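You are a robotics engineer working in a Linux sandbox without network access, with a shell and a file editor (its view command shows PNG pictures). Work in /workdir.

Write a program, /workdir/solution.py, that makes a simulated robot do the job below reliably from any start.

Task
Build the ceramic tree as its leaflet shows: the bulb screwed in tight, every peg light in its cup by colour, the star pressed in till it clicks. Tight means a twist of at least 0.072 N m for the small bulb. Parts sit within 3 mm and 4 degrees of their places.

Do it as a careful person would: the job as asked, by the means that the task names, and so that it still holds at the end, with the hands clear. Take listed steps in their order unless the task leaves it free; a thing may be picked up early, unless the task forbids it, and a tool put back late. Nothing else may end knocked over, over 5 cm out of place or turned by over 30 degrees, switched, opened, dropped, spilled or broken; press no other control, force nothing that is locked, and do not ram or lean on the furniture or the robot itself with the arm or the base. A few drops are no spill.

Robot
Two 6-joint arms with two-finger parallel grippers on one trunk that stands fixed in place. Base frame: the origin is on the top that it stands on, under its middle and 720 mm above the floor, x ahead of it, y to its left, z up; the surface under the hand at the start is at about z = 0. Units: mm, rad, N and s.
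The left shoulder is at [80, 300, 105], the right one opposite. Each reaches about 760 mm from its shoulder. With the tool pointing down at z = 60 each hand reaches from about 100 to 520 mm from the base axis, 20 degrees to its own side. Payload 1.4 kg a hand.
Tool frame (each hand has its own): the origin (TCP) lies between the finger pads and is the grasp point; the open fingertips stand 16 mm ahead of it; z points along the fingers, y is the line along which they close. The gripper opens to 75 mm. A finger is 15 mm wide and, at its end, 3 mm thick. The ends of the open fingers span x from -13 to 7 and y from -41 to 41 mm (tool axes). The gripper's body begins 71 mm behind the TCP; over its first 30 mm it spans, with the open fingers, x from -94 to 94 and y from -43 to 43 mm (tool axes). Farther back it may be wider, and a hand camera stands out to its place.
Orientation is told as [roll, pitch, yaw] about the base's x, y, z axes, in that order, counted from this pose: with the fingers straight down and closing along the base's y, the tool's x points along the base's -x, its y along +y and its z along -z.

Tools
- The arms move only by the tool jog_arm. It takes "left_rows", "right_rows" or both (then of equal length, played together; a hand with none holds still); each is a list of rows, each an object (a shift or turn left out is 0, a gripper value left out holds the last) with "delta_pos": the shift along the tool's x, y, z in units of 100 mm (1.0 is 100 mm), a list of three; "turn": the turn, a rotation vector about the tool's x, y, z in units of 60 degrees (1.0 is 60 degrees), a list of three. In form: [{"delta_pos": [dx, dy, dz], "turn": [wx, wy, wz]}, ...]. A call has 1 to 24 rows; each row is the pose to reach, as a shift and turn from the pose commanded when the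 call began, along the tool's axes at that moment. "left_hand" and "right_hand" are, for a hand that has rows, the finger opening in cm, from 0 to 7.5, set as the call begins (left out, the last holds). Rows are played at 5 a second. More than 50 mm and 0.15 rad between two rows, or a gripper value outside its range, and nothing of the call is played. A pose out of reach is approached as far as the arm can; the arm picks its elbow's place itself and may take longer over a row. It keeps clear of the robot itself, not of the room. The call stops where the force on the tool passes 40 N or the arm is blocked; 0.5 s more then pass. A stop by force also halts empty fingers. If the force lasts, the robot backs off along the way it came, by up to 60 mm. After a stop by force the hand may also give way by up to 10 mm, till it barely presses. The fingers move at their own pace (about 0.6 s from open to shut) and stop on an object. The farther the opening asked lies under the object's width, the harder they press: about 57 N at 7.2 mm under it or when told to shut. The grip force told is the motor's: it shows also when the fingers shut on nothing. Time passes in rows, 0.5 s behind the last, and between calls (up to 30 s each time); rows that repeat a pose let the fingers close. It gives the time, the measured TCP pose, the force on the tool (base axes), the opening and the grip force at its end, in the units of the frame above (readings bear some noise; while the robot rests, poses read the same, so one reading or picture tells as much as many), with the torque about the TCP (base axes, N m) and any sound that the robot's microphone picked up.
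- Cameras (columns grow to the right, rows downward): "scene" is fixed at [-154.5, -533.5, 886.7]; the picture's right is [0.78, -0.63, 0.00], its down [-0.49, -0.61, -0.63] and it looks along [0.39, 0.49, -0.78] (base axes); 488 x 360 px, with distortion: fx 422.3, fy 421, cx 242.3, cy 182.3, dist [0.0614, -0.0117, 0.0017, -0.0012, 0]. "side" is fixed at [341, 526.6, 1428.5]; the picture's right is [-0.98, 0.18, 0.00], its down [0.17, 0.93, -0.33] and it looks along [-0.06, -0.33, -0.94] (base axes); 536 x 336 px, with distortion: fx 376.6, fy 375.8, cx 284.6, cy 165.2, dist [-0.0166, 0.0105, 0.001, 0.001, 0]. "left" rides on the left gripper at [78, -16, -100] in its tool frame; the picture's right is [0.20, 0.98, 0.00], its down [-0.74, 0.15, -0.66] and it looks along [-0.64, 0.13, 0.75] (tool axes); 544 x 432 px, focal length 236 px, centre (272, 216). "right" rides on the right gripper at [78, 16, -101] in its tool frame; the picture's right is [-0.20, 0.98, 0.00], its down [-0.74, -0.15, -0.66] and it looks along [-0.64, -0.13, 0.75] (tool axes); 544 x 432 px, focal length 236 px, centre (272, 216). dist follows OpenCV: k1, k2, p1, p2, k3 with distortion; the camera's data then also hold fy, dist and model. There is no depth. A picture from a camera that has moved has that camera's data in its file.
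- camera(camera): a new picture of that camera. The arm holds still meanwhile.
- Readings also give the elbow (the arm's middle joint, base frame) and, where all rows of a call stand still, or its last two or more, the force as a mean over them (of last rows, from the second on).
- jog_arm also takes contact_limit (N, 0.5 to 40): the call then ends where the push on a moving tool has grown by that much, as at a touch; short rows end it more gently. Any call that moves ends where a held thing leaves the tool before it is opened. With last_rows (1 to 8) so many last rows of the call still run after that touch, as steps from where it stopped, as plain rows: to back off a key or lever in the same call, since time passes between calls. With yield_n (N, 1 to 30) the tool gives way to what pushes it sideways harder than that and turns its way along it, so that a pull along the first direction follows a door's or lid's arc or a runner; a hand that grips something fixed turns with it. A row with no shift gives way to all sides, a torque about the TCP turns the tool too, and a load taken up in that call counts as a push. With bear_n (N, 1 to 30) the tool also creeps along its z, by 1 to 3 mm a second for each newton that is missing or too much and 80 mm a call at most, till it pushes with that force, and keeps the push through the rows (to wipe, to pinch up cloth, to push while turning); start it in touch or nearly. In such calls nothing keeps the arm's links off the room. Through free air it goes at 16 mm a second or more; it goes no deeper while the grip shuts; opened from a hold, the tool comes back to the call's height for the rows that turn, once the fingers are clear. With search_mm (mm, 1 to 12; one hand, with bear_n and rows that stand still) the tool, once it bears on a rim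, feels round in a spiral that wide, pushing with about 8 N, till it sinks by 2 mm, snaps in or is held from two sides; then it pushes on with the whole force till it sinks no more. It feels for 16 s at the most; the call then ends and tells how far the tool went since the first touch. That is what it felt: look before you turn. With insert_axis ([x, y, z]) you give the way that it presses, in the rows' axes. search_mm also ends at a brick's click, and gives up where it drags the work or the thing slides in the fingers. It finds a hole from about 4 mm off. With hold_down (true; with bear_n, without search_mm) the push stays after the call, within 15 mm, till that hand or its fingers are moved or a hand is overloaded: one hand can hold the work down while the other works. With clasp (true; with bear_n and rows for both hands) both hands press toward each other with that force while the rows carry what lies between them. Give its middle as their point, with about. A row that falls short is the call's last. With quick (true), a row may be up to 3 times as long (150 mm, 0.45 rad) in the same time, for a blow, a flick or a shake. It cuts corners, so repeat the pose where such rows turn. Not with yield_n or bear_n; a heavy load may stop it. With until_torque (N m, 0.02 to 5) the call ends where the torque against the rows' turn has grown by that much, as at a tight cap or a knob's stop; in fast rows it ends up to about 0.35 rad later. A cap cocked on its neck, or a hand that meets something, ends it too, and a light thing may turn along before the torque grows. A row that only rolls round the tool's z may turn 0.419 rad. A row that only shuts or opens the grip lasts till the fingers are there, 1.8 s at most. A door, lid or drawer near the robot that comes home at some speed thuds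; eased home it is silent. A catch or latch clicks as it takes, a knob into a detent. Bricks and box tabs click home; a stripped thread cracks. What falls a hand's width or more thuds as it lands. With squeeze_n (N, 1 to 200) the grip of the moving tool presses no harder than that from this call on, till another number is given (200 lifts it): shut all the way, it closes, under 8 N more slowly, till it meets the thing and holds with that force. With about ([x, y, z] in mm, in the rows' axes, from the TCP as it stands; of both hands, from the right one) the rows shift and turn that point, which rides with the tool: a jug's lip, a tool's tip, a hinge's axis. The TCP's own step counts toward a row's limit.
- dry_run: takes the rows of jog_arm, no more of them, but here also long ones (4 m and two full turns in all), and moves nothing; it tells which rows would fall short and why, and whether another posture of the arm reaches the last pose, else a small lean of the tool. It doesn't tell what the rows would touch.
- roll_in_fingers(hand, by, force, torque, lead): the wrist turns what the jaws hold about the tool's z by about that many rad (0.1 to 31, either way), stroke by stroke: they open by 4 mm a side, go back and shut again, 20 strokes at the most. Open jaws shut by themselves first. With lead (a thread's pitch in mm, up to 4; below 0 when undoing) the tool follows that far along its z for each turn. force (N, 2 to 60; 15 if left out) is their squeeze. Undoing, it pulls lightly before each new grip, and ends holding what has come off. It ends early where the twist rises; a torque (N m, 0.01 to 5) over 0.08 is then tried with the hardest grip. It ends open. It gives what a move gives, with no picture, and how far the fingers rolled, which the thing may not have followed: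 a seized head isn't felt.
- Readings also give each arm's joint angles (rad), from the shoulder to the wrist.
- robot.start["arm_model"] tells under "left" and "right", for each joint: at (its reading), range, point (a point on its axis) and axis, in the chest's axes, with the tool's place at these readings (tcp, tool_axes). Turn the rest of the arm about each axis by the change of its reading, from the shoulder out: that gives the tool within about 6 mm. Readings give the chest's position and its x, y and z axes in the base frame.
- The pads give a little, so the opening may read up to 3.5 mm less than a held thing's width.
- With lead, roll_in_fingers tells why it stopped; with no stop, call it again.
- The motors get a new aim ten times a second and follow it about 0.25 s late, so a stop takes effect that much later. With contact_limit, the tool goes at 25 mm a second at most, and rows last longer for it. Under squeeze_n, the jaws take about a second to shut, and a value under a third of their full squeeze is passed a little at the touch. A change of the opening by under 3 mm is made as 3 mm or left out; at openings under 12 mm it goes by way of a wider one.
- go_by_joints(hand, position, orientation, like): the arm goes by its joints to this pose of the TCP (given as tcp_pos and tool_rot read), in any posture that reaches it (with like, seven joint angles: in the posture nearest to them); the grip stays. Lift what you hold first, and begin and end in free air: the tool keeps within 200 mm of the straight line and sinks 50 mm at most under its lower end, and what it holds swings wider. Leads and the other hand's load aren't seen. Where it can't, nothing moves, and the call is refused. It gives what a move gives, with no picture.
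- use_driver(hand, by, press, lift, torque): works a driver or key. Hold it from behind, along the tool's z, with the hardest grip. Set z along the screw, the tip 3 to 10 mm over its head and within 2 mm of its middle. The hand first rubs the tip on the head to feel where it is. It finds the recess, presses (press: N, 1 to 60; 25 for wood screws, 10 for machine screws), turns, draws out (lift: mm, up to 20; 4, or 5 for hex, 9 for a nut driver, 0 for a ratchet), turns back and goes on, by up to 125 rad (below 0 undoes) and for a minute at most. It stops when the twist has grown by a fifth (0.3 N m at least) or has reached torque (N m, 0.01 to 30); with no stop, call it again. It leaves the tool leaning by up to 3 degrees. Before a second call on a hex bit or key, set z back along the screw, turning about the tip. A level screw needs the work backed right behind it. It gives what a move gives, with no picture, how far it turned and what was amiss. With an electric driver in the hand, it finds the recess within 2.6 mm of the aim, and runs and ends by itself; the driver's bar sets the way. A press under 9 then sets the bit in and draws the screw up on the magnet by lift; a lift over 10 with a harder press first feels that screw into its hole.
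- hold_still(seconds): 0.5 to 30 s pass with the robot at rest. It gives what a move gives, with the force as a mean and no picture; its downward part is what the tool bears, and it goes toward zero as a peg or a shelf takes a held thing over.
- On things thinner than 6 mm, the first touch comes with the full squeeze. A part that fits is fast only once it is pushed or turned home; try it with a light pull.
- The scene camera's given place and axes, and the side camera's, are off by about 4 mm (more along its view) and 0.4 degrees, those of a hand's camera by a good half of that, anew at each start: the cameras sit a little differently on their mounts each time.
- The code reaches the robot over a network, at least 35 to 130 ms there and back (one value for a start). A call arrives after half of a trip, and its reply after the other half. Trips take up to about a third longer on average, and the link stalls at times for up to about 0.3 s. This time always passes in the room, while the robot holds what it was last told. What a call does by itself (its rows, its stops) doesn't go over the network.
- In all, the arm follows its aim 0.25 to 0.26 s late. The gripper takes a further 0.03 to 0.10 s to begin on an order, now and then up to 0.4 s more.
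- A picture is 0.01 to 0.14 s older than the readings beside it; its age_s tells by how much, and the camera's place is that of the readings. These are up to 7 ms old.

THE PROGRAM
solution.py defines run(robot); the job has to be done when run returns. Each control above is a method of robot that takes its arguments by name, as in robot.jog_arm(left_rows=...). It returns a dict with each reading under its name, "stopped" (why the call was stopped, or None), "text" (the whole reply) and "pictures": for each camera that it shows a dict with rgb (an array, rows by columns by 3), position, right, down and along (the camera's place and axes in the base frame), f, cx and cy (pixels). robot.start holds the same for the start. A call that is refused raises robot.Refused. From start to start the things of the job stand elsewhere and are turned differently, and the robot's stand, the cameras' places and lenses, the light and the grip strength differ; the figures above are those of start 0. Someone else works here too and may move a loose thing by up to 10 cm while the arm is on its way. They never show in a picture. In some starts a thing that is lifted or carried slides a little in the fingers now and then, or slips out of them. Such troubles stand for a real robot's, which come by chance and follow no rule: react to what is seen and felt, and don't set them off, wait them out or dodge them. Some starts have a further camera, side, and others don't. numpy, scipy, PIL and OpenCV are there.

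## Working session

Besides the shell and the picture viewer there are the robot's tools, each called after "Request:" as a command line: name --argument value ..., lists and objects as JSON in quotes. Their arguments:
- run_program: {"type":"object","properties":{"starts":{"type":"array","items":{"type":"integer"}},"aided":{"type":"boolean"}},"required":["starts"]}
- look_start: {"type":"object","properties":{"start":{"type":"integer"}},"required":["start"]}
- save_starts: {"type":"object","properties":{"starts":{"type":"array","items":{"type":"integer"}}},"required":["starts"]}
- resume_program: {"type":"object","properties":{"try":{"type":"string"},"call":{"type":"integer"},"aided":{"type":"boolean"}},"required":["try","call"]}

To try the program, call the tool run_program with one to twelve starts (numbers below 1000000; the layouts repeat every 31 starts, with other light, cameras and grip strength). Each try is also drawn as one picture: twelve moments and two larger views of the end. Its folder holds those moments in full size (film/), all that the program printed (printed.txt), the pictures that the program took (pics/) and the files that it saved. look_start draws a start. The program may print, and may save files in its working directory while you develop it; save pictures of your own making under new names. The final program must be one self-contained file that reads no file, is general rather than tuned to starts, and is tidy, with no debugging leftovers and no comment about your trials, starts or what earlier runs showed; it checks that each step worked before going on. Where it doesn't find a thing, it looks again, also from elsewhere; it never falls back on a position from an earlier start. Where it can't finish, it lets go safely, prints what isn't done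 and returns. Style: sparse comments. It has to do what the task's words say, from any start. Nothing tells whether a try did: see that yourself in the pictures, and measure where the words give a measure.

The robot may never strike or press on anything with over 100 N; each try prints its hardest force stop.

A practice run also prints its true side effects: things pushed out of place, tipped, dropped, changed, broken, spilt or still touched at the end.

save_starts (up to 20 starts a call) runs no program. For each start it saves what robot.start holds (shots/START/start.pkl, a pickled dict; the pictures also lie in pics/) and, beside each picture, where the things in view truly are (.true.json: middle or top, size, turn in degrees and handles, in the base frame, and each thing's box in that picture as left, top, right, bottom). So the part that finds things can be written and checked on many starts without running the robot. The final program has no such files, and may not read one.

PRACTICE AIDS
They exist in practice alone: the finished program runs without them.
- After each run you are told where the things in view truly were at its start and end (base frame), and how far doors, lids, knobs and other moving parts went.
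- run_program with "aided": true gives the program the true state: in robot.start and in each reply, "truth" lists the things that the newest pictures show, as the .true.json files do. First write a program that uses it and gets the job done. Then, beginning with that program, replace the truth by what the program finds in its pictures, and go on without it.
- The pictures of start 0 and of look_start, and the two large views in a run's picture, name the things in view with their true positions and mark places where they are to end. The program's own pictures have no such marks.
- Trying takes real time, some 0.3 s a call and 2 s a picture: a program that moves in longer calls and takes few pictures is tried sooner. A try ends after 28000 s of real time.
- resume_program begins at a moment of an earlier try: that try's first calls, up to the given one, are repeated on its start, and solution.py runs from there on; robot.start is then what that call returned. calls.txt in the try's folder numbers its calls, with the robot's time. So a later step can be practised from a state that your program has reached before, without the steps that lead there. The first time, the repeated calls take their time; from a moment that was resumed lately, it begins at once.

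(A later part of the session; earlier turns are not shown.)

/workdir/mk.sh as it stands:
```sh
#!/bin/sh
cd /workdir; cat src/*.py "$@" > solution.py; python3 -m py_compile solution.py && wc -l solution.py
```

```bash
cd /workdir && cp final_030.py solution.py; for n in 41 72 103 1269 31 47 3 9; do echo "== $n"; grep -v -E '^survey|screw' runs/037_start$n/trace.txt | awk '/TAKE .* (bul)|FETCH|PUT|dip|up$|IN |ENGAGE|bear 0|TROUBLE|check|EXAM/' | cut -c1-90 | sed 's/^ *//;s/bear 0 .*/b0/' | paste -sd';' | sed -E 's/;(#[0-9]+ (TAKE|FETCH))/\n\1/g' | cut -c1-800; grep screw runs/037_start$n/trace.txt | tail -1; done
```

```text
== 41
#52 FETCH bulb(323,-336,21 T93);#67 EXAMINE bulb(197,1,11 T94)
#71 TAKE left bulb(196,-0,10 T93) az 100 tilt 67.5;#82 PUT left [300. 187.  51.] built;dip0 [-0.5  0.9 -3.5] [ 0.2 -0.6  2.3];dip2.5 [-0.4 -1.   2.3];dip4.5 [-1.  -1.5  2.1];up;dip0 [-0.1  0.4 -4.4] [ 0.5 -1.3  2.1];dip2.5 [ 0.5 -1.5  3.4];IN [0.  0.  1.9];b0;ENGAGE True [0.2 -0.4 1.1|-0.5 -0.1 -0.7];#112 check [-0.0 -0.1 1.1|-0.1 -0.4 -0.5] 0.89
   screw #185 1.5 0.20 0.18 14
== 72
#52 FETCH bulb(324,-335,21 T92);#67 EXAMINE bulb(197,1,15 T93)
#71 TAKE left bulb(197,-3,11 T95) az 90 tilt 67.5;#87 PUT left [300. 188.  51.] built;dip0 [-0.   0.5 -3.5] [ 0.1 -1.1  1.8];dip2.5 [-0.4 -1.9  1.5];dip4.5 [-0.8 -2.   1.6];up;dip0 [-0.3  0.7 -4.9] [ 0.2 -1.   1. ];dip2.5 [ 0.7 -1.3  3.4];IN [0.  0.  2.4];b0;ENGAGE True [0.3 0.5 0.2|-0.9 0.1 -0.7];#109 check [-0.3 -0.1 1.5|0.2 -0.6 -0.1] 0.88
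   screw #184 1.1 0.17 0.20 14
== 103
#52 FETCH bulb(323,-336,21 T93);#65 TROUBLE the right arm stopped: stopped in row 11 (right hand): the held thing left the;#66 EXAMINE bulb(267,-14,11 T86)
#71 TAKE left bulb(268,-14,10 T89) az 90 tilt 67.5;#87 PUT left [300. 187.  51.] built;dip0 [ 0.7  1.4 -3.7] [1.5 0.8 0.5];dip2.5 [1.5 0.6 1.7];dip4.5 [1.7 0.4 1.5];up;dip0 [ 1.2  2.2 -3.3] [1.8 1.1 1.1];dip2.5 [2.  1.3 1.9];dip4.5 [2.6 0.5 2. ];up;dip0 [ 1.2  0.9 -3.8] [ 2.7  0.2 -0.8];dip2.5 [3.  0.1 1.6];dip4.5 [3.6 0.6 2.4];up;dip0 [-0.3  0.7 -4. ] [ 0.6 -0.3  1.5];dip2.5 [1.3 0.2 1.6];dip4.5 [1.3 0.2 1.5];up;dip0 [ 0.6  1.7 -4.2] [1.7 0.7 1.5];dip2.5 [2.2 0.4 3.1];IN [0.1 2.  2.5];b0;ENGAGE True [1.6 1.9 0.0|0.5 0.9 0.7];#153 check [-1.0 -0.2 2.8|0.9 0.2 -0.2] 0.9
   screw #249 0.6 0.16 0.25 20
== 1269
#52 FETCH bulb(398,-438,21 T96);#72 EXAMINE bulb(198,-79,14 T96)
#76 TAKE left bulb(199,-78,11 T88) az 90 tilt 67.5;#86 PUT left [294.  85.  51.] built;dip0 [-0.3  0.6 -3. ] [-0.6 -0.8  1.9];dip2.5 [-0.8 -1.   2.2];dip4.5 [-0.7 -0.9  2.2];up;dip0 [-0.6  0.7 -3.6] [-0.5 -0.5  1.8];dip2.5 [-0.3 -1.4  5.2];IN [0.  0.  1.8];b0;ENGAGE True [-0.4 -1.6 0.5|-1.5 -0.7 -0.1];#120 check [-0.4 -0.1 2.2|-0.1 -0.1 0.0] 0.88
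   screw #199 0.6 0.20 0.35 14
== 31
#52 FETCH bulb(391,-416,22 T95);#70 EXAMINE bulb(349,-77,12 T95)
#75 TAKE left bulb(351,-73,10 T90) az 80 tilt 67.5;#88 PUT left [292.  89.  51.] built;dip0 [-0.5  0.6 -4.1] [-0.4 -0.9  2.3];dip2.5 [-0.8 -1.1  2.2];dip4.5 [-1.1 -1.1  2.3];up;dip0 [-0.7  0.9 -4. ] [-0.  -0.2  2.8];dip2.5 [-0.2  0.5  5.3];IN [0.  0.  1.7];b0;ENGAGE True [-0.0 0.3 0.3|-0.7 -0.4 0.3];#114 check [-1.0 -0.0 3.1|-0.2 0.1 0.5] 0.87
   screw #189 1.0 0.22 0.19 14
== 47
#52 TAKE right bulb(344,-375,21 T92) az 90 tilt 90.0;#60 PUT right [264. -55.  11.] relay;#72 EXAMINE bulb(252,-76,12 T89)
#77 TAKE right bulb(253,-76,10 T93) az 90 tilt 67.5;#86 PUT right [245.  92.  51.] built;dip0 [-0.1 -0.2 -3. ] [0.7 0.6 4. ];dip2.5 [1.5 0.2 4.1];dip4.5 [1.7 0.2 4. ];up;dip0 [-0.7 -0.1 -3.7] [0.  0.2 2.8];dip2.5 [ 0.3 -0.2  2.7];dip4.5 [ 0.3 -0.6  3.2];IN [ 0.  0. -0.];b0;ENGAGE True [-1.1 1.3 0.8|-1.1 -0.3 -0.3];#114 check [-0.1 -0.1 1.2|0.6 1.5 -0.1] 0.86
   screw #195 1.2 0.30 0.27 16
== 3
#52 TAKE right bulb(388,-367,21 T93) az 90 tilt 67.5;#63 PUT right [304.  86.  51.] built;dip0 [-0.2 -0.4 -3.7] [-0.5  0.5  3.1];dip2.5 [-1.3  0.7  3.3];dip4.5 [-2.3  1.1  3.3];up;dip0 [ 0.8 -0.1 -3.7] [0.4 1.  3.1];IN [0.  0.  0.7];b0;ENGAGE True [0.7 0.6 0.1|-0.0 0.0 0.6];#92 check [-0.5 0.1 1.8|0.1 0.3 -0.4] 0.91
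   screw #171 0.7 0.21 0.22 16
== 9
#52 TAKE right bulb(407,-472,21 T96) az 280 tilt -90.0;#63 PUT right [ 186. -105.   11.] relay;#75 EXAMINE bulb(198,-83,12 T90)
#79 TAKE left bulb(197,-84,11 T86) az 90 tilt 67.5;#92 PUT left [291.  91.  51.] built;dip0 [ 0.3  0.2 -3.3] [-0.1 -1.6  1.8];dip2.5 [-1.1 -2.   1.5];dip4.5 [-1.5 -2.5  1.5];up;dip0 [ 0.2 -0.6 -2.8] [ 0.3 -1.7  3.8];IN [0.  0.  2.5];b0;ENGAGE True [0.5 0.2 0.5|-0.9 0.4 -0.7];#125 check [-0.6 0.1 2.8|0.2 -0.8 0.5] 0.9
   screw #198 1.0 0.37 0.28 14
```

```bash
cd /workdir && ./mk.sh && cp solution.py final_038.py && awk 'length>120{print FNR": "length}' solution.py; python3 -m pyflakes solution.py 2>&1 | head; grep -n "print(\|open(\|truth" solution.py; diff final_030.py solution.py | head -230
```

```text
2064 solution.py
python3.13: No module named pyflakes
2062:        print(f'The tree is not finished: {trouble}. Not in place: {", ".join(left) or "nothing else"}.')
533a534
> WRIST_MOTOR = np.array([(-72, y, z) for y in (-10, 10) for z in (-12, 8)])  # it stands out behind the wrist
570c571
<     """Middles and radii of the hand's spheres, then of wrist, forearm and, last, three on the upper arm."""
---
>     """Middles and radii of the hand's spheres, then of motor, wrist, forearm and, last, three on the upper arm."""
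575,576c576,579
<     middles = np.concatenate([in_hand, np.stack(limbs, -2)], -2)
<     return arm.footing()[0] + middles @ arm.footing()[1].T, np.r_[hand[:, 3], 55, 45, 55, 40, 38, 38, 36, 36, 36]
---
>     motor = P[4][..., None, :] + WRIST_MOTOR @ np.swapaxes(frames[3], -1, -2)
>     middles = np.concatenate([in_hand, motor, np.stack(limbs, -2)], -2)
>     radii = np.r_[hand[:, 3], [22] * len(WRIST_MOTOR), 55, 45, 55, 40, 38, 38, 36, 36, 36]
>     return arm.footing()[0] + middles @ arm.footing()[1].T, radii
1221c1224
<     spots = []
---
>     spots, extent = [], shape.radius + (18.0 if isinstance(shape, Tier) else 35.0)
1223c1226
<         floors = {room.floor(p) for p in circle(shape.radius + 25, 0, 8, (x, y, 0))}
---
>         floors = {room.floor(p) for p in circle(extent - 10, 0, 8, (x, y, 0))}
1225c1228
<         space = room.distances(foot[None] + 15 * UP, np.full(1, shape.radius + 35.0), room.parts + room.furniture).min()
---
>         space = room.distances(foot[None] + 15 * UP, np.full(1, extent), room.parts + room.furniture).min()
1534a1538
>         self.room.mirages = [spot for spot in self.room.mirages if norm(spot - point) > 40]
1538a1543,1544
>             part.lost = (credit(self.room, shape, part.pose, views, part) or 0) < 0.6
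>         if not nearby():
1694c1700
<         place, above = seat.pose(), seat.depth + 4
---
>         place, above = seat.pose(), seat.depth + (8 if part.shape is BULB else 4)
1714,1715c1720,1721
<     def feel_in(self, arm, rim, depth):
<         """Dips the held part's foot into a hole, here and there if it meets the rim; returns the shift that went in."""
---
>     def probe(self, arm, rim, depth):
>         """Dips the held part's foot onto a rim or, by over depth, into a hole; returns how far it slid and sank."""
1717c1723,1740
<         sight = unit((rim[1] @ (foot - arm.mount[0])) * [1, 1, 0])
---
>         arc = arm.slopes(foot)[:3, 1] / arm.slopes(foot)[2, 1]
>         arm.settle(shifted(rim, 4 * arc), foot, 0.35, way=arc)
>         for force in (0, 2.5, 4.5):
>             sunk = arm.miss(rim, foot)[2]
>             if sunk < depth + 0.5:
>                 arm.dip(foot, 3 - min(sunk, 0), force)
>         *drift, sunk = arm.miss(rim, foot)[:3]
>         return norm(drift), sunk
> 
>     def feel_in(self, arm, seat, goal):
>         """Feels here and there for a seat's hole with the held part's foot; returns the goal as it was found."""
>         shape, foot, depth = arm.held.shape, arm.held.pose[0], min(4.5, seat.depth / 2)
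>         sight = unit((goal[1] @ (foot - arm.mount[0])) * [1, 1, 0])
>         side = np.cross(UP, sight)
>         if shape is BULB and seat in self.room.built:  # the socket is so shallow that its rim's height has to be felt
>             sunk = self.probe(arm, shifted(goal, 7.5 * side + (seat.depth + 4) * UP), 9)[1]
>             arm.dip(foot, -5)
>             goal = shifted(goal, np.clip(4 - sunk, -5, 5) * UP)
1719,1728c1742,1745
<             shift = along * sight + across * np.cross(UP, sight)
<             arc = arm.slopes(foot)[:3, 1] / arm.slopes(foot)[2, 1]
<             arm.settle(shifted(rim, shift + 4 * arc), foot, 0.35, way=arc)
<             for force in (0, 2.5, 4.5):
<                 sunk = arm.miss(rim, foot)[2]
<                 if sunk < depth + 0.5:
<                     arm.dip(foot, 3 - min(sunk, 0), force)
<             *drift, sunk = arm.miss(shifted(rim, shift), foot)[:3]
<             if sunk > depth and norm(drift) < (3.2 if isinstance(arm.held.shape, Lamp) else 7):
<                 return shift
---
>             tried = shifted(goal, along * sight + across * side)
>             drift, sunk = self.probe(arm, shifted(tried, seat.depth * UP), depth)
>             if sunk > depth and drift < (3.2 if self.is_cup(seat) else 7):
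>                 return tried
1730,1731c1747,1748
<         arm.slide(shifted(rim, 14 * UP))
<         raise Trouble(f'the {arm.held.shape.name} did not go in')
---
>         arm.slide(shifted(goal, (seat.depth + 14) * UP))
>         raise Trouble(f'the {shape.name} did not go in')
1738c1755
<             goal = shifted(goal, self.feel_in(arm, shifted(goal, seat.depth * UP), min(4.5, seat.depth / 2)))
---
>             goal = self.feel_in(arm, seat, goal)
1743c1760,1766
<         if not (self.press(arm) if crowning else arm.miss(goal, foot)[2] > -4.5 and self.shows_in(arm, seat)):
---
>         if crowning:
>             home = self.press(arm)
>         elif shape is BULB and seat in self.room.built:
>             home = self.engage(arm, goal)
>         else:
>             home = arm.miss(goal, foot)[2] > -4.5 and self.shows_in(arm, seat)
>         if not home:
1746,1748d1768
<         if shape is BULB and seat in self.room.built:
<             arm.bear(5)
<             arm.bear(0)
1751,1752c1771,1795
<                 off = (seat.host.seat.pose()[0] - self.locate(seat.host, arm.look())[0]) * [1, 1, 0]
<                 arm.settle(shifted(arm.pose(), off), foot, 1.0, 4)
---
>                 self.centre(arm, seat.host)
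> 
>     def engage(self, arm, goal):
>         """Presses the bulb onto its thread, nudging it about if it sticks in the socket's mouth."""
>         def home():
>             return arm.miss(goal, arm.held.pose[0])[2] > -1.7
> 
>         arm.bear(5)
>         arm.bear(0)
>         for way in heading(rad([0, 180, 90, 270])):
>             if not home():
>                 arm.slide(shifted(goal, 2.5 * way - 2 * UP), 2)
>                 arm.bear(0)
>         return home()
> 
>     def centre(self, arm, tier):
>         """Brings the top tier, which the press may have shifted, back to the tree's axis by the star in it."""
>         for _ in range(3):
>             off = (tier.seat.pose()[0] - self.locate(tier, arm.look())[0]) * [1, 1, 0]
>             if norm(off) < 1.3:
>                 return
>             arm.settle(shifted(arm.pose(), off), arm.held.pose[0], 0.7, 4)
> 
>     def is_cup(self, seat):
>         return seat.host in self.room.parts and self.room.built[seat] is not STAR
1756c1799
<         if not (seat.host in self.room.parts and isinstance(arm.held.shape, Lamp)):
---
>         if not self.is_cup(seat):
1879,1880c1922,1924
<             space = 130 if at_foot else 25 if part.shape.height > 60 else 15
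<             return part.shape is not LARGE and not part.seat and self.room.off_tree(middle) < space
---
>             space = 130 if at_foot else 15 if isinstance(part.shape, Lamp) else max(25, part.shape.radius - 3)
>             in_the_way = part.shape is not LARGE and not part.seat and self.room.off_tree(middle) < space
>             return in_the_way and spare_seats(self.room, part.shape)
1973c2017
<             askew = room.filling(top) is None or astray(room.filling(top)) > 3.2
---
>             askew = room.filling(top) is None or astray(room.filling(top)) > 2.8
1981c2025
<             if room.filling(seat) is None or isinstance(shape, Tier) and astray(room.filling(seat)) > 4:
---
>             if room.filling(seat) is None or isinstance(shape, Tier) and astray(room.filling(seat)) > 3.5:
```

Request:
run_program --starts '[1277,1278,1279,1280,1281,1282,1283,1284,1285,1286]'

```text
start 1277: the program ran to its end; ended at 1775 s after 990 calls; force stops 0; side effects: none; picture: runs/038_start1277/film.png
truly, at the start (base frame, mm): large tree tier middle [458.0, 423.0, 43.0], turned 163.0 degrees; red peg light middle [297.0, 508.0, 6.0], turned -135.0 degrees; yellow peg light middle [318.0, -239.0, 27.0], turned 148.0 degrees; red peg light middle [270.0, 295.0, 29.0], turned -90.0 degrees; red peg light middle [278.0, 178.0, 16.0], turned -1.0 degrees; yellow peg light middle [372.0, -481.0, 27.0], turned -70.0 degrees; medium tree tier middle [447.0, -263.0, 41.0], turned 83.0 degrees; blue peg light middle [270.0, 375.0, 29.0], turned -90.0 degrees; blue peg light middle [267.0, -181.0, 17.0], turned 172.0 degrees; blue peg light middle [238.0, 231.0, 27.0], turned -161.0 degrees; small tree tier middle [432.0, 32.0, 43.0], turned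 23.0 degrees; orange peg light middle [270.0, 335.0, 29.0], turned -90.0 degrees; orange peg light middle [341.0, -319.0, 27.0], turned 148.0 degrees; orange peg light middle [303.0, -401.0, 27.0], turned -80.0 degrees; small bulb middle [398.0, -434.0, 21.0], turned 174.0 degrees; yellow star middle [435.0, -410.0, 43.0], turned -90.0 degrees
truly, at the end (base frame, mm): large tree tier middle [294.0, 86.0, 73.0], turned 91.0 degrees; red peg light middle [221.0, 127.0, 69.0], turned 72.0 degrees; yellow peg light middle [366.0, 46.0, 69.0], turned -117.0 degrees; red peg light middle [295.0, 2.0, 69.0], turned 175.0 degrees; medium tree tier middle [295.0, 88.0, 121.0], turned 119.0 degrees; blue peg light middle [323.0, 37.0, 122.0], turned -169.0 degrees; blue peg light middle [266.0, 138.0, 122.0], turned -166.0 degrees; blue peg light middle [345.0, 116.0, 122.0], turned -140.0 degrees; small tree tier middle [296.0, 88.0, 169.0], turned 29.0 degrees; orange peg light middle [268.0, 105.0, 174.0], turned -140.0 degrees; orange peg light middle [296.0, 55.0, 174.0], turned -137.0 degrees; orange peg light middle [325.0, 104.0, 174.0], turned -53.0 degrees; small bulb middle [295.0, 87.0, 68.0], turned -71.0 degrees; yellow star middle [296.0, 88.0, 221.0], turned 90.0 degrees; tree parts board middle [375.0, -340.0, 13.0], turned -90.0 degrees; tree work board middle [355.0, 245.0, 11.0], turned -90.0 degrees

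start 1278: the program ran to its end; ended at 1364 s after 778 calls; force stops 0; side effects: none; picture: runs/038_start1278/film.png
truly, at the start (base frame, mm): large tree tier middle [409.0, 407.0, 43.0], turned 92.0 degrees; yellow peg light middle [261.0, -269.0, 29.0], turned -90.0 degrees; red peg light middle [229.0, 270.0, 27.0], turned -5.0 degrees; yellow peg light middle [262.0, -389.0, 29.0], turned -90.0 degrees; red peg light middle [287.0, 177.0, 27.0], turned 142.0 degrees; yellow peg light middle [262.0, -469.0, 29.0], turned -90.0 degrees; medium tree tier middle [396.0, -283.0, 41.0], turned -78.0 degrees; blue peg light middle [174.0, 218.0, 6.0], turned 89.0 degrees; blue peg light middle [262.0, -349.0, 29.0], turned -90.0 degrees; small tree tier middle [389.0, 222.0, 43.0], turned 129.0 degrees; orange peg light middle [261.0, -309.0, 29.0], turned -90.0 degrees; orange peg light middle [294.0, -409.0, 27.0], turned -130.0 degrees; small bulb middle [342.0, -424.0, 37.0], turned -90.0 degrees; yellow star middle [422.0, -423.0, 43.0], turned -90.0 degrees; tree work board middle [355.0, 245.0, 11.0], turned -90.0 degrees; tree parts board middle [362.0, -354.0, 13.0], turned -90.0 degrees
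truly, at the end (base frame, mm): large tree tier middle [294.0, 86.0, 73.0], turned 31.0 degrees; red peg light middle [221.0, 126.0, 69.0], turned -149.0 degrees; yellow peg light middle [223.0, 43.0, 69.0], turned -81.0 degrees; red peg light middle [295.0, 3.0, 69.0], turned -109.0 degrees; yellow peg light middle [367.0, 45.0, 69.0], turned -60.0 degrees; red peg light middle [366.0, 129.0, 69.0], turned -149.0 degrees; yellow peg light middle [293.0, 169.0, 69.0], turned 31.0 degrees; medium tree tier middle [294.0, 87.0, 121.0], turned -61.0 degrees; blue peg light middle [323.0, 36.0, 122.0], turned -171.0 degrees; blue peg light middle [345.0, 115.0, 122.0], turned -73.0 degrees; blue peg light middle [266.0, 138.0, 122.0], turned 177.0 degrees; blue peg light middle [243.0, 59.0, 122.0], turned -31.0 degrees; small tree tier middle [294.0, 85.0, 169.0], turned 150.0 degrees; orange peg light middle [266.0, 102.0, 174.0], turned -140.0 degrees; orange peg light middle [295.0, 52.0, 174.0], turned 14.0 degrees; orange peg light middle [323.0, 102.0, 174.0], turned -79.0 degrees

start 1279: the program ran to its end; ended at 1598 s after 883 calls; force stops 0; side effects: none; picture: runs/038_start1279/film.png
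truly, at the start (base frame, mm): large tree tier middle [443.0, 413.0, 43.0], turned 127.0 degrees; yellow peg light middle [275.0, -255.0, 29.0], turned -90.0 degrees; red peg light middle [334.0, 240.0, 27.0], turned -167.0 degrees; yellow peg light middle [275.0, -375.0, 29.0], turned -90.0 degrees; red peg light middle [211.0, 141.0, 27.0], turned 98.0 degrees; yellow peg light middle [336.0, -520.0, 6.0], turned -179.0 degrees; medium tree tier middle [541.0, -330.0, 39.0], turned -86.0 degrees; blue peg light middle [243.0, -228.0, 27.0], turned 43.0 degrees; blue peg light middle [235.0, 205.0, 27.0], turned -98.0 degrees; blue peg light middle [275.0, -335.0, 29.0], turned -90.0 degrees; small tree tier middle [411.0, 111.0, 43.0], turned -88.0 degrees; orange peg light middle [275.0, -295.0, 29.0], turned -90.0 degrees; orange peg light middle [275.0, -415.0, 29.0], turned -90.0 degrees; small bulb middle [355.0, -410.0, 37.0], turned -90.0 degrees; yellow star middle [435.0, -410.0, 43.0], turned -90.0 degrees; tree parts board middle [375.0, -340.0, 13.0], turned -90.0 degrees
truly, at the end (base frame, mm): large tree tier middle [293.0, 86.0, 73.0], turned 89.0 degrees; red peg light middle [365.0, 127.0, 69.0], turned -91.0 degrees; yellow peg light middle [220.0, 46.0, 69.0], turned -71.0 degrees; red peg light middle [292.0, 3.0, 69.0], turned 121.0 degrees; yellow peg light middle [294.0, 170.0, 69.0], turned 0.0 degrees; red peg light middle [221.0, 129.0, 69.0], turned 69.0 degrees; yellow peg light middle [364.0, 44.0, 69.0], turned -86.0 degrees; medium tree tier middle [294.0, 87.0, 121.0], turned -59.0 degrees; blue peg light middle [344.0, 116.0, 122.0], turned -100.0 degrees; blue peg light middle [264.0, 137.0, 122.0], turned 43.0 degrees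; blue peg light middle [323.0, 37.0, 122.0], turned -169.0 degrees; blue peg light middle [244.0, 57.0, 122.0], turned -47.0 degrees; small tree tier middle [293.0, 87.0, 169.0], turned -90.0 degrees; orange peg light middle [264.0, 104.0, 174.0], turned -139.0 degrees; orange peg light middle [292.0, 54.0, 174.0], turned -11.0 degrees; orange peg light middle [322.0, 103.0, 174.0], turned -32.0 degrees

start 1280: the program ran to its end; ended at 1509 s after 815 calls; force stops 0; side effects: none; picture: runs/038_start1280/film.png
truly, at the start (base frame, mm): large tree tier middle [458.0, 349.0, 43.0], turned 87.0 degrees; red peg light middle [270.0, 415.0, 29.0], turned -90.0 degrees; yellow peg light middle [204.0, -240.0, 6.0], turned 79.0 degrees; red peg light middle [270.0, 295.0, 29.0], turned -90.0 degrees; yellow peg light middle [275.0, -375.0, 29.0], turned -90.0 degrees; red peg light middle [188.0, 140.0, 17.0], turned -147.0 degrees; yellow peg light middle [298.0, -550.0, 6.0], turned -11.0 degrees; medium tree tier middle [410.0, -270.0, 41.0], turned -78.0 degrees; blue peg light middle [270.0, 375.0, 29.0], turned -90.0 degrees; blue peg light middle [300.0, -199.0, 27.0], turned -145.0 degrees; blue peg light middle [159.0, 194.0, 6.0], turned 15.0 degrees; blue peg light middle [275.0, -335.0, 29.0], turned -90.0 degrees; small tree tier middle [438.0, 104.0, 43.0], turned -142.0 degrees; orange peg light middle [270.0, 335.0, 29.0], turned -90.0 degrees; orange peg light middle [304.0, -296.0, 27.0], turned -66.0 degrees; orange peg light middle [315.0, -410.0, 27.0], turned -149.0 degrees
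truly, at the end (base frame, mm): large tree tier middle [293.0, 88.0, 73.0], turned 29.0 degrees; red peg light middle [222.0, 130.0, 69.0], turned -140.0 degrees; red peg light middle [292.0, 4.0, 69.0], turned -170.0 degrees; yellow peg light middle [295.0, 171.0, 69.0], turned 9.0 degrees; red peg light middle [366.0, 128.0, 69.0], turned 53.0 degrees; yellow peg light middle [220.0, 47.0, 69.0], turned -113.0 degrees; medium tree tier middle [295.0, 88.0, 121.0], turned -59.0 degrees; blue peg light middle [265.0, 137.0, 122.0], turned -168.0 degrees; blue peg light middle [345.0, 118.0, 122.0], turned 172.0 degrees; blue peg light middle [245.0, 58.0, 122.0], turned -42.0 degrees; small tree tier middle [295.0, 88.0, 169.0], turned -90.0 degrees; orange peg light middle [266.0, 105.0, 174.0], turned -139.0 degrees; orange peg light middle [295.0, 55.0, 174.0], turned 22.0 degrees; orange peg light middle [324.0, 105.0, 174.0], turned -102.0 degrees; small bulb middle [294.0, 88.0, 68.0], turned 146.0 degrees; yellow star middle [295.0, 88.0, 221.0], turned 92.0 degrees

start 1281: the program ran to its end; ended at 1762 s after 960 calls; force stops 0; side effects: none; picture: runs/038_start1281/film.png
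truly, at the start (base frame, mm): large tree tier middle [424.0, 386.0, 43.0], turned 84.0 degrees; red peg light middle [310.0, 519.0, 27.0], turned -113.0 degrees; yellow peg light middle [294.0, -174.0, 27.0], turned 179.0 degrees; red peg light middle [270.0, 395.0, 29.0], turned -90.0 degrees; yellow peg light middle [272.0, -294.0, 29.0], turned -90.0 degrees; red peg light middle [275.0, 262.0, 27.0], turned 136.0 degrees; yellow peg light middle [187.0, -401.0, 6.0], turned 90.0 degrees; medium tree tier middle [407.0, -189.0, 41.0], turned -78.0 degrees; blue peg light middle [293.0, -123.0, 27.0], turned -29.0 degrees; blue peg light middle [188.0, 310.0, 17.0], turned 66.0 degrees; blue peg light middle [296.0, -267.0, 27.0], turned -15.0 degrees; small tree tier middle [347.0, 61.0, 33.0], turned -102.0 degrees; orange peg light middle [270.0, 435.0, 29.0], turned -90.0 degrees; orange peg light middle [272.0, -214.0, 29.0], turned -90.0 degrees; orange peg light middle [235.0, -349.0, 27.0], turned 77.0 degrees; small bulb middle [319.0, -335.0, 21.0], turned 24.0 degrees
truly, at the end (base frame, mm): large tree tier middle [297.0, 186.0, 73.0], turned 30.0 degrees; red peg light middle [369.0, 228.0, 69.0], turned -122.0 degrees; red peg light middle [225.0, 227.0, 69.0], turned 105.0 degrees; yellow peg light middle [370.0, 145.0, 69.0], turned 101.0 degrees; medium tree tier middle [296.0, 186.0, 121.0], turned -61.0 degrees; blue peg light middle [325.0, 135.0, 122.0], turned 168.0 degrees; blue peg light middle [347.0, 214.0, 122.0], turned 59.0 degrees; blue peg light middle [245.0, 158.0, 122.0], turned 24.0 degrees; small tree tier middle [296.0, 185.0, 169.0], turned -90.0 degrees; orange peg light middle [325.0, 201.0, 174.0], turned -99.0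 degrees; orange peg light middle [266.0, 202.0, 174.0], turned -51.0 degrees; orange peg light middle [296.0, 151.0, 174.0], turned -172.0 degrees; small bulb middle [296.0, 186.0, 68.0], turned -165.0 degrees; yellow star middle [296.0, 185.0, 221.0], turned 90.0 degrees; tree work board middle [355.0, 345.0, 11.0], turned -90.0 degrees; tree parts board middle [372.0, -259.0, 13.0], turned -90.0 degrees

start 1282: the program ran to its end; ended at 1685 s after 929 calls; force stops 0; side effects: none; picture: runs/038_start1282/film.png
truly, at the start (base frame, mm): large tree tier middle [417.0, 467.0, 43.0], turned 71.0 degrees; yellow peg light middle [305.0, -178.0, 16.0], turned -101.0 degrees; red peg light middle [163.0, 321.0, 6.0], turned -91.0 degrees; yellow peg light middle [290.0, -403.0, 27.0], turned -98.0 degrees; medium tree tier middle [398.0, -200.0, 41.0], turned -77.0 degrees; small tree tier middle [420.0, 27.0, 33.0], turned -80.0 degrees; small bulb middle [345.0, -341.0, 37.0], turned -89.0 degrees; yellow star middle [425.0, -340.0, 43.0], turned -89.0 degrees; tree parts board middle [364.0, -270.0, 13.0], turned -89.0 degrees; tree work board middle [355.0, 345.0, 11.0], turned -90.0 degrees; tree stand middle [295.0, 187.0, 33.0], turned -90.0 degrees; tree leaflet middle [648.0, 103.0, 133.0], turned -90.0 degrees
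truly, at the end (base frame, mm): large tree tier middle [293.0, 187.0, 73.0], turned 30.0 degrees; yellow peg light middle [293.0, 270.0, 69.0], turned -58.0 degrees; red peg light middle [365.0, 229.0, 69.0], turned -90.0 degrees; red peg light middle [293.0, 103.0, 69.0], turned 87.0 degrees; medium tree tier middle [295.0, 188.0, 121.0], turned -60.0 degrees; blue peg light middle [345.0, 217.0, 122.0], turned -89.0 degrees; blue peg light middle [244.0, 159.0, 122.0], turned -38.0 degrees; small tree tier middle [296.0, 187.0, 169.0], turned -88.0 degrees; orange peg light middle [324.0, 204.0, 174.0], turned -98.0 degrees; orange peg light middle [267.0, 202.0, 174.0], turned -48.0 degrees; orange peg light middle [296.0, 153.0, 174.0], turned -130.0 degrees; small bulb middle [295.0, 187.0, 68.0], turned -20.0 degrees; yellow star middle [296.0, 187.0, 221.0], turned 91.0 degrees; tree work board middle [355.0, 345.0, 11.0], turned -90.0 degrees; tree parts board middle [364.0, -270.0, 13.0], turned -89.0 degrees; tree stand middle [295.0, 187.0, 33.0], turned -91.0 degrees

start 1283: the program ran to its end; ended at 1328 s after 767 calls; force stops 0; side effects: none; picture: runs/038_start1283/film.png
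truly, at the start (base frame, mm): large tree tier middle [457.0, 425.0, 43.0], turned 99.0 degrees; yellow peg light middle [275.0, -375.0, 29.0], turned -90.0 degrees; red peg light middle [156.0, 86.0, 6.0], turned 43.0 degrees; yellow peg light middle [232.0, -431.0, 27.0], turned 173.0 degrees; medium tree tier middle [385.0, -217.0, 41.0], turned 171.0 degrees; blue peg light middle [289.0, -145.0, 6.0], turned 179.0 degrees; blue peg light middle [275.0, -335.0, 29.0], turned -90.0 degrees; small tree tier middle [459.0, 46.0, 43.0], turned 71.0 degrees; orange peg light middle [275.0, -295.0, 29.0], turned -90.0 degrees; orange peg light middle [275.0, -415.0, 29.0], turned -90.0 degrees; small bulb middle [323.0, -409.0, 21.0], turned -26.0 degrees; yellow star middle [435.0, -410.0, 43.0], turned -90.0 degrees; tree work board middle [355.0, 245.0, 11.0], turned -90.0 degrees; tree parts board middle [375.0, -340.0, 13.0], turned -90.0 degrees; tree stand middle [295.0, 87.0, 33.0], turned -90.0 degrees; tree leaflet middle [644.0, 15.0, 133.0], turned -90.0 degrees
truly, at the end (base frame, mm): large tree tier middle [295.0, 87.0, 73.0], turned 30.0 degrees; red peg light middle [367.0, 128.0, 69.0], turned -89.0 degrees; yellow peg light middle [222.0, 45.0, 69.0], turned -41.0 degrees; red peg light middle [222.0, 129.0, 69.0], turned -134.0 degrees; medium tree tier middle [296.0, 86.0, 121.0], turned -151.0 degrees; blue peg light middle [268.0, 137.0, 122.0], turned 37.0 degrees; blue peg light middle [347.0, 115.0, 122.0], turned -3.0 degrees; blue peg light middle [245.0, 58.0, 122.0], turned -41.0 degrees; small tree tier middle [295.0, 85.0, 169.0], turned 30.0 degrees; orange peg light middle [266.0, 102.0, 174.0], turned -141.0 degrees; orange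 peg light middle [295.0, 51.0, 174.0], turned 10.0 degrees; orange peg light middle [324.0, 102.0, 174.0], turned -31.0 degrees; small bulb middle [295.0, 87.0, 68.0], turned -110.0 degrees; yellow star middle [295.0, 85.0, 221.0], turned 91.0 degrees; tree parts board middle [375.0, -340.0, 13.0], turned -90.0 degrees; tree work board middle [355.0, 245.0, 11.0], turned -90.0 degrees

start 1284: the program ran to its end; ended at 1487 s after 857 calls; force stops 0; side effects: none; picture: runs/038_start1284/film.png
truly, at the start (base frame, mm): large tree tier middle [424.0, 504.0, 43.0], turned 53.0 degrees; yellow peg light middle [346.0, -298.0, 27.0], turned 47.0 degrees; yellow peg light middle [357.0, -379.0, 27.0], turned -115.0 degrees; medium tree tier middle [411.0, -173.0, 41.0], turned 12.0 degrees; small tree tier middle [467.0, -13.0, 33.0], turned -85.0 degrees; small bulb middle [402.0, -293.0, 21.0], turned 15.0 degrees; yellow star middle [433.0, -352.0, 43.0], turned -88.0 degrees; tree work board middle [355.0, 295.0, 11.0], turned -90.0 degrees; tree parts board middle [371.0, -284.0, 13.0], turned -88.0 degrees; tree stand middle [295.0, 137.0, 33.0], turned -90.0 degrees; tree leaflet middle [643.0, 66.0, 133.0], turned -91.0 degrees
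truly, at the end (base frame, mm): large tree tier middle [295.0, 137.0, 73.0], turned -30.0 degrees; red peg light middle [295.0, 54.0, 69.0], turned 154.0 degrees; red peg light middle [222.0, 178.0, 69.0], turned -130.0 degrees; yellow peg light middle [223.0, 95.0, 69.0], turned 74.0 degrees; medium tree tier middle [296.0, 137.0, 121.0], turned 30.0 degrees; blue peg light middle [325.0, 86.0, 122.0], turned 58.0 degrees; blue peg light middle [266.0, 187.0, 122.0], turned 83.0 degrees; blue peg light middle [245.0, 108.0, 122.0], turned -40.0 degrees; small tree tier middle [297.0, 137.0, 169.0], turned -92.0 degrees; orange peg light middle [268.0, 154.0, 174.0], turned -31.0 degrees; orange peg light middle [296.0, 103.0, 174.0], turned 8.0 degrees; small bulb middle [295.0, 137.0, 68.0], turned 166.0 degrees; yellow star middle [297.0, 137.0, 221.0], turned 90.0 degrees; tree work board middle [355.0, 295.0, 11.0], turned -90.0 degrees; tree parts board middle [371.0, -284.0, 13.0], turned -88.0 degrees; tree stand middle [295.0, 137.0, 33.0], turned -91.0 degrees

start 1285: the program ran to its end; ended at 1538 s after 887 calls; force stops 0; side effects: none; picture: runs/038_start1285/film.png
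truly, at the start (base frame, mm): large tree tier middle [429.0, 466.0, 43.0], turned -127.0 degrees; yellow peg light middle [217.0, -321.0, 29.0], turned -92.0 degrees; yellow peg light middle [266.0, -422.0, 27.0], turned 7.0 degrees; medium tree tier middle [355.0, -219.0, 41.0], turned -80.0 degrees; blue peg light middle [241.0, -270.0, 27.0], turned 83.0 degrees; small tree tier middle [394.0, 204.0, 43.0], turned 6.0 degrees; orange peg light middle [261.0, -378.0, 27.0], turned 3.0 degrees; small bulb middle [331.0, -340.0, 21.0], turned -169.0 degrees; yellow star middle [376.0, -360.0, 43.0], turned -92.0 degrees; tree parts board middle [318.0, -288.0, 13.0], turned -92.0 degrees; tree work board middle [305.0, 295.0, 11.0], turned -90.0 degrees; tree stand middle [245.0, 137.0, 33.0], turned -90.0 degrees; tree leaflet middle [590.0, 60.0, 133.0], turned -90.0 degrees
truly, at the end (base frame, mm): large tree tier middle [243.0, 138.0, 73.0], turned 151.0 degrees; red peg light middle [169.0, 178.0, 69.0], turned -154.0 degrees; red peg light middle [244.0, 54.0, 69.0], turned 163.0 degrees; yellow peg light middle [316.0, 98.0, 69.0], turned 137.0 degrees; medium tree tier middle [244.0, 138.0, 121.0], turned -150.0 degrees; blue peg light middle [273.0, 87.0, 122.0], turned 160.0 degrees; blue peg light middle [294.0, 167.0, 122.0], turned -85.0 degrees; blue peg light middle [194.0, 108.0, 122.0], turned 147.0 degrees; small tree tier middle [245.0, 137.0, 169.0], turned 31.0 degrees; orange peg light middle [273.0, 155.0, 174.0], turned -151.0 degrees; orange peg light middle [216.0, 154.0, 174.0], turned -48.0 degrees; orange peg light middle [246.0, 104.0, 174.0], turned 85.0 degrees; small bulb middle [245.0, 137.0, 68.0], turned -65.0 degrees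; yellow star middle [245.0, 137.0, 221.0], turned 91.0 degrees; tree parts board middle [318.0, -288.0, 13.0], turned -92.0 degrees; tree work board middle [305.0, 295.0, 11.0], turned -90.0 degrees

start 1286: the program ran to its end; ended at 2002 s after 1195 calls; force stops 0; side effects: none; picture: runs/038_start1286/film.png
truly, at the start (base frame, mm): large tree tier middle [410.0, 350.0, 43.0], turned -78.0 degrees; red peg light middle [270.0, 415.0, 29.0], turned -90.0 degrees; yellow peg light middle [275.0, -255.0, 29.0], turned -90.0 degrees; red peg light middle [270.0, 295.0, 29.0], turned -90.0 degrees; yellow peg light middle [275.0, -375.0, 29.0], turned -90.0 degrees; red peg light middle [181.0, 125.0, 6.0], turned 89.0 degrees; yellow peg light middle [212.0, -504.0, 17.0], turned 167.0 degrees; medium tree tier middle [407.0, -232.0, 41.0], turned 54.0 degrees; blue peg light middle [270.0, 375.0, 29.0], turned -90.0 degrees; blue peg light middle [275.0, -215.0, 29.0], turned -90.0 degrees; blue peg light middle [210.0, 259.0, 27.0], turned -49.0 degrees; blue peg light middle [275.0, -335.0, 29.0], turned -90.0 degrees; small tree tier middle [460.0, 155.0, 43.0], turned -78.0 degrees; orange peg light middle [270.0, 335.0, 29.0], turned -90.0 degrees; orange peg light middle [275.0, -295.0, 29.0], turned -90.0 degrees; orange peg light middle [213.0, -413.0, 17.0], turned -158.0 degrees
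truly, at the end (base frame, mm): large tree tier middle [295.0, 87.0, 73.0], turned -151.0 degrees; red peg light middle [294.0, 3.0, 69.0], turned 151.0 degrees; yellow peg light middle [222.0, 46.0, 69.0], turned -80.0 degrees; red peg light middle [223.0, 129.0, 69.0], turned -121.0 degrees; yellow peg light middle [366.0, 44.0, 69.0], turned 37.0 degrees; red peg light middle [368.0, 127.0, 69.0], turned 170.0 degrees; yellow peg light middle [295.0, 170.0, 69.0], turned -27.0 degrees; medium tree tier middle [295.0, 87.0, 121.0], turned 121.0 degrees; blue peg light middle [345.0, 116.0, 122.0], turned -89.0 degrees; blue peg light middle [265.0, 136.0, 122.0], turned -61.0 degrees; blue peg light middle [325.0, 36.0, 122.0], turned -131.0 degrees; blue peg light middle [245.0, 57.0, 122.0], turned -41.0 degrees; small tree tier middle [293.0, 87.0, 169.0], turned -90.0 degrees; orange peg light middle [264.0, 104.0, 174.0], turned -138.0 degrees; orange peg light middle [293.0, 54.0, 174.0], turned 18.0 degrees; orange peg light middle [322.0, 104.0, 174.0], turned -142.0 degrees
```

```bash
cd /workdir && cmp solution.py final_038.py && echo same; cat t81.py; echo ----; cat t83.py; echo ----; cat rebuild.py; wc -c runs/038_start*/printed.txt; ls runs/038_start1277 runs/038_start1277/film
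```

```text
same
import sys, glob, json, os, numpy as np, cv2
# the last pictures of runs, cropped round the tree
rows=[]
def crop(im,label,S=320):
    hsv=cv2.cvtColor(im,cv2.COLOR_BGR2HSV)
    m=((hsv[...,0]>45)&(hsv[...,0]<85)&(hsv[...,1]>90)).astype('u1')
    m=cv2.morphologyEx(cv2.morphologyEx(m,cv2.MORPH_OPEN,np.ones((2,2))),cv2.MORPH_CLOSE,np.ones((9,9)))
    n,l,st,c=cv2.connectedComponentsWithStats(m)
    if n<2: return np.zeros((S,S,3),'u1'),0
    k=1+st[1:,4].argmax();x,y,w,h,a=st[k];r=max(w,h)*0.68+6;u,v=x+w/2,y+h/2
    M=np.array([[S/2/r,0,S/2-u*S/2/r],[0,S/2/r,S/2-v*S/2/r]])
    c=cv2.warpAffine(im,M,(S,S),flags=cv2.INTER_CUBIC);cv2.putText(c,label,(4,16),0,.5,(255,255,255),2);return c,a
for n in sys.argv[2:]:
    d=f'runs/{sys.argv[1]}_start{n}'
    fs=sorted(glob.glob(d+'/pics/*.png'),key=lambda f:int(os.path.basename(f).split('_')[0]))
    L=[f for f in fs[-8:] if 'left' in f];R=[f for f in fs[-16:] if 'right' in f]
    row=[crop(cv2.imread(sorted(glob.glob(d+'/film/*'))[-1]),n)[0]]
    for f in [R[-1]]+L[:2]: row.append(crop(cv2.imread(f),os.path.basename(f)[:-4])[0])
    rows.append(np.hstack(row))
cv2.imwrite('v/a.png',np.vstack(rows))
----
from rebuild import *
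for n in sys.argv[2:]:
    j,V=rebuild(sys.argv[1],n);print('==',n,j.room.stand.pose[0].round(1),round(np.degrees(yaw_of(j.room.stand.pose[1])),1),[v.n for v in V])
    for t in j.room.parts:
        if isinstance(t.shape,Tier):
            print('  ',t.shape.name,' '.join(f"{v.n}:{np.degrees(gap(p:=fit(t.shape,t.pose,[v],np.diag([1,1,.7,.004,.004,.03])),t.seat.pose())[5]):.1f}({agreement(t.shape,p,v)[0]})" for v in V))
    for v in V: v.arm=v.arm.side
    j.robot=None
    for a in j.arms: a.robot=None;a.reply=None
    pickle.dump((j,V),open(f'/tmp/rb_{n}.pkl','wb'))
----
"""state of a final-build run, rebuilt from its pictures"""
from dev import *
import dev,glob,json,os,types
def pics(d):
    return sorted((int(os.path.basename(f).split('_')[0]),os.path.basename(f)[:-4].split('_')[1],f) for f in glob.glob(d+'/pics/*.png') if not os.path.basename(f).startswith('000'))
def view_of(j,item,opening=None):
    n,side,f=item;a=j.arms[side=='right'];p=json.load(open(f[:-4]+'.json'));p['rgb']=cv2.imread(f)[...,::-1].copy()
    q=inverse(a.base,compose(a.camera_pose(p),invert(a.mount)));a.play=np.clip((q-a.q)/0.004,-1,1);a.q=a.aim=q;a.width=opening or 24
    v=View(p,a,(q,np.zeros(6),a.play))
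    if not opening:
        v.eye=a.camera_mount();dark=v.classes&(GREY|DARK)>0
        def score(o):
            r=np.zeros(dark.shape,'u1')
            for piece in gripper_pieces(o)[:2]: cv2.fillConvexPoly(r,cv2.convexHull(v.project(piece).astype('i4')),1)
            return dark[r>0].mean()
        a.width=max((11.5,23.5,34,47.6,59.4,75),key=score);v=View(p,a,(q,np.zeros(6),a.play))
    v.n=n;return v
def rebuild(run,n,upto=10**9,keep=12):
    d=f'runs/{run}_start{n}';R=types.SimpleNamespace(start=pickle.load(open(f'shots/{n}/start.pkl','rb')),Refused=Exception)
    j=Job(R);P=[p for p in pics(d) if p[0]<=upto];V=[view_of(j,p,75) for p in P[:22]]
    B=[rough_board(WORK_BOARD,V,1),rough_board(PARTS_BOARD,V,-1)];c=j.calibration=Calibration(j.arms,B);c.learn(V,(50,30,14,6,3,2));c.fix_boards()
    room=j.room=Room(j.arms,B);V=[]
    for p in P[22:-keep:3]+P[-keep:]:
        v=view_of(j,p);c.learn([v],(3,2));v.eye=v.arm.eye(v.state);V=V[-keep+1:]+[v]
    for shape,h,turn,pegs in LEAFLET:
        seat=Seat(room.stand,standing([0,0,h],rad(turn)),COLLAR);t=Thing(shape,seat.pose(),seat);room.built[seat]=shape;room.parts.append(t)
        t.pose=fit(shape,t.pose,V,np.diag([1,1,.7,.004,.004,.03]))
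        for cup,peg in zip(shape.cups,pegs):
            s=Seat(t,standing(cup-PEG_STEM*UP),PEG_STEM);room.built[s]=peg;room.parts.append(Thing(peg,s.pose(),s))
    s=Seat(t,standing([0,0,SMALL.height-STAR_STEM]),STAR_STEM,STAR_LIFT);room.built[s]=STAR;room.parts.append(Thing(STAR,s.pose(),s))
    for p in room.parts: p.sure=True
    return j,V
0 runs/038_start1277/printed.txt
0 runs/038_start1278/printed.txt
0 runs/038_start1279/printed.txt
0 runs/038_start1280/printed.txt
0 runs/038_start1281/printed.txt
0 runs/038_start1282/printed.txt
0 runs/038_start1283/printed.txt
0 runs/038_start1284/printed.txt
0 runs/038_start1285/printed.txt
0 runs/038_start1286/printed.txt
0 total
runs/038_start1277:
calls.txt
film
film.png
pics
printed.txt
solution.py

runs/038_start1277/film:
00_0s.png
01_53s.png
02_94s.png
03_188s.png
04_299s.png
05_423s.png
06_644s.png
07_839s.png
08_1033s.png
09_1275s.png
10_1492s.png
11_1775s.png
```

Request:
save_starts --starts '[1277,1278,1279,1280,1281,1282,1283,1284,1285,1286]'

```text
shots/1277: start.pkl, pics/000_scene.true.json, pics/000_right.true.json, pics/000_left.true.json, pics/000_side.true.json
shots/1278: start.pkl, pics/000_scene.true.json, pics/000_right.true.json, pics/000_left.true.json, pics/000_side.true.json
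shots/1279: start.pkl, pics/000_scene.true.json, pics/000_right.true.json, pics/000_left.true.json, pics/000_side.true.json
shots/1280: start.pkl, pics/000_scene.true.json, pics/000_right.true.json, pics/000_left.true.json, pics/000_side.true.json
shots/1281: start.pkl, pics/000_scene.true.json, pics/000_right.true.json, pics/000_left.true.json, pics/000_side.true.json
shots/1282: start.pkl, pics/000_scene.true.json, pics/000_right.true.json, pics/000_left.true.json, pics/000_side.true.json
shots/1283: start.pkl, pics/000_scene.true.json, pics/000_right.true.json, pics/000_left.true.json, pics/000_side.true.json
shots/1284: start.pkl, pics/000_scene.true.json, pics/000_right.true.json, pics/000_left.true.json, pics/000_side.true.json
shots/1285: start.pkl, pics/000_scene.true.json, pics/000_right.true.json, pics/000_left.true.json, pics/000_side.true.json
shots/1286: start.pkl, pics/000_scene.true.json, pics/000_right.true.json, pics/000_left.true.json, pics/000_side.true.json
```

```bash
cd /workdir && export OMP_NUM_THREADS=1 OPENBLAS_NUM_THREADS=1; python t81.py 038 1277 1278 1279 && cp v/a.png v/a1.png; python t81.py 038 1280 1281 1282 && cp v/a.png v/a2.png; python t81.py 038 1283 1284 1285 1286 && cp v/a.png v/a3.png; for n in 1277 1278 1279 1280 1281 1282 1283 1284 1285 1286; do echo "$n $(grep -c -i 'snap\|click' runs/038_start$n/calls.txt) thud:$(grep -c -i 'thud' runs/038_start$n/calls.txt) left:$(grep -c -i 'held thing' runs/038_start$n/calls.txt)"; done; sed -n 300,304p runs/038_start1277/calls.txt | cut -c1-300
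```

```text
1277 0 thud:0 left:0
1278 0 thud:0 left:0
1279 0 thud:0 left:0
1280 0 thud:0 left:0
1281 0 thud:0 left:0
1282 0 thud:0 left:0
1283 0 thud:0 left:0
1284 0 thud:0 left:0
1285 0 thud:0 left:0
1286 0 thud:0 left:0
300 622.3 s jog_arm
301 622.4 s camera
302 627.0 s jog_arm
303 631.4 s jog_arm
304 631.5 s camera
```

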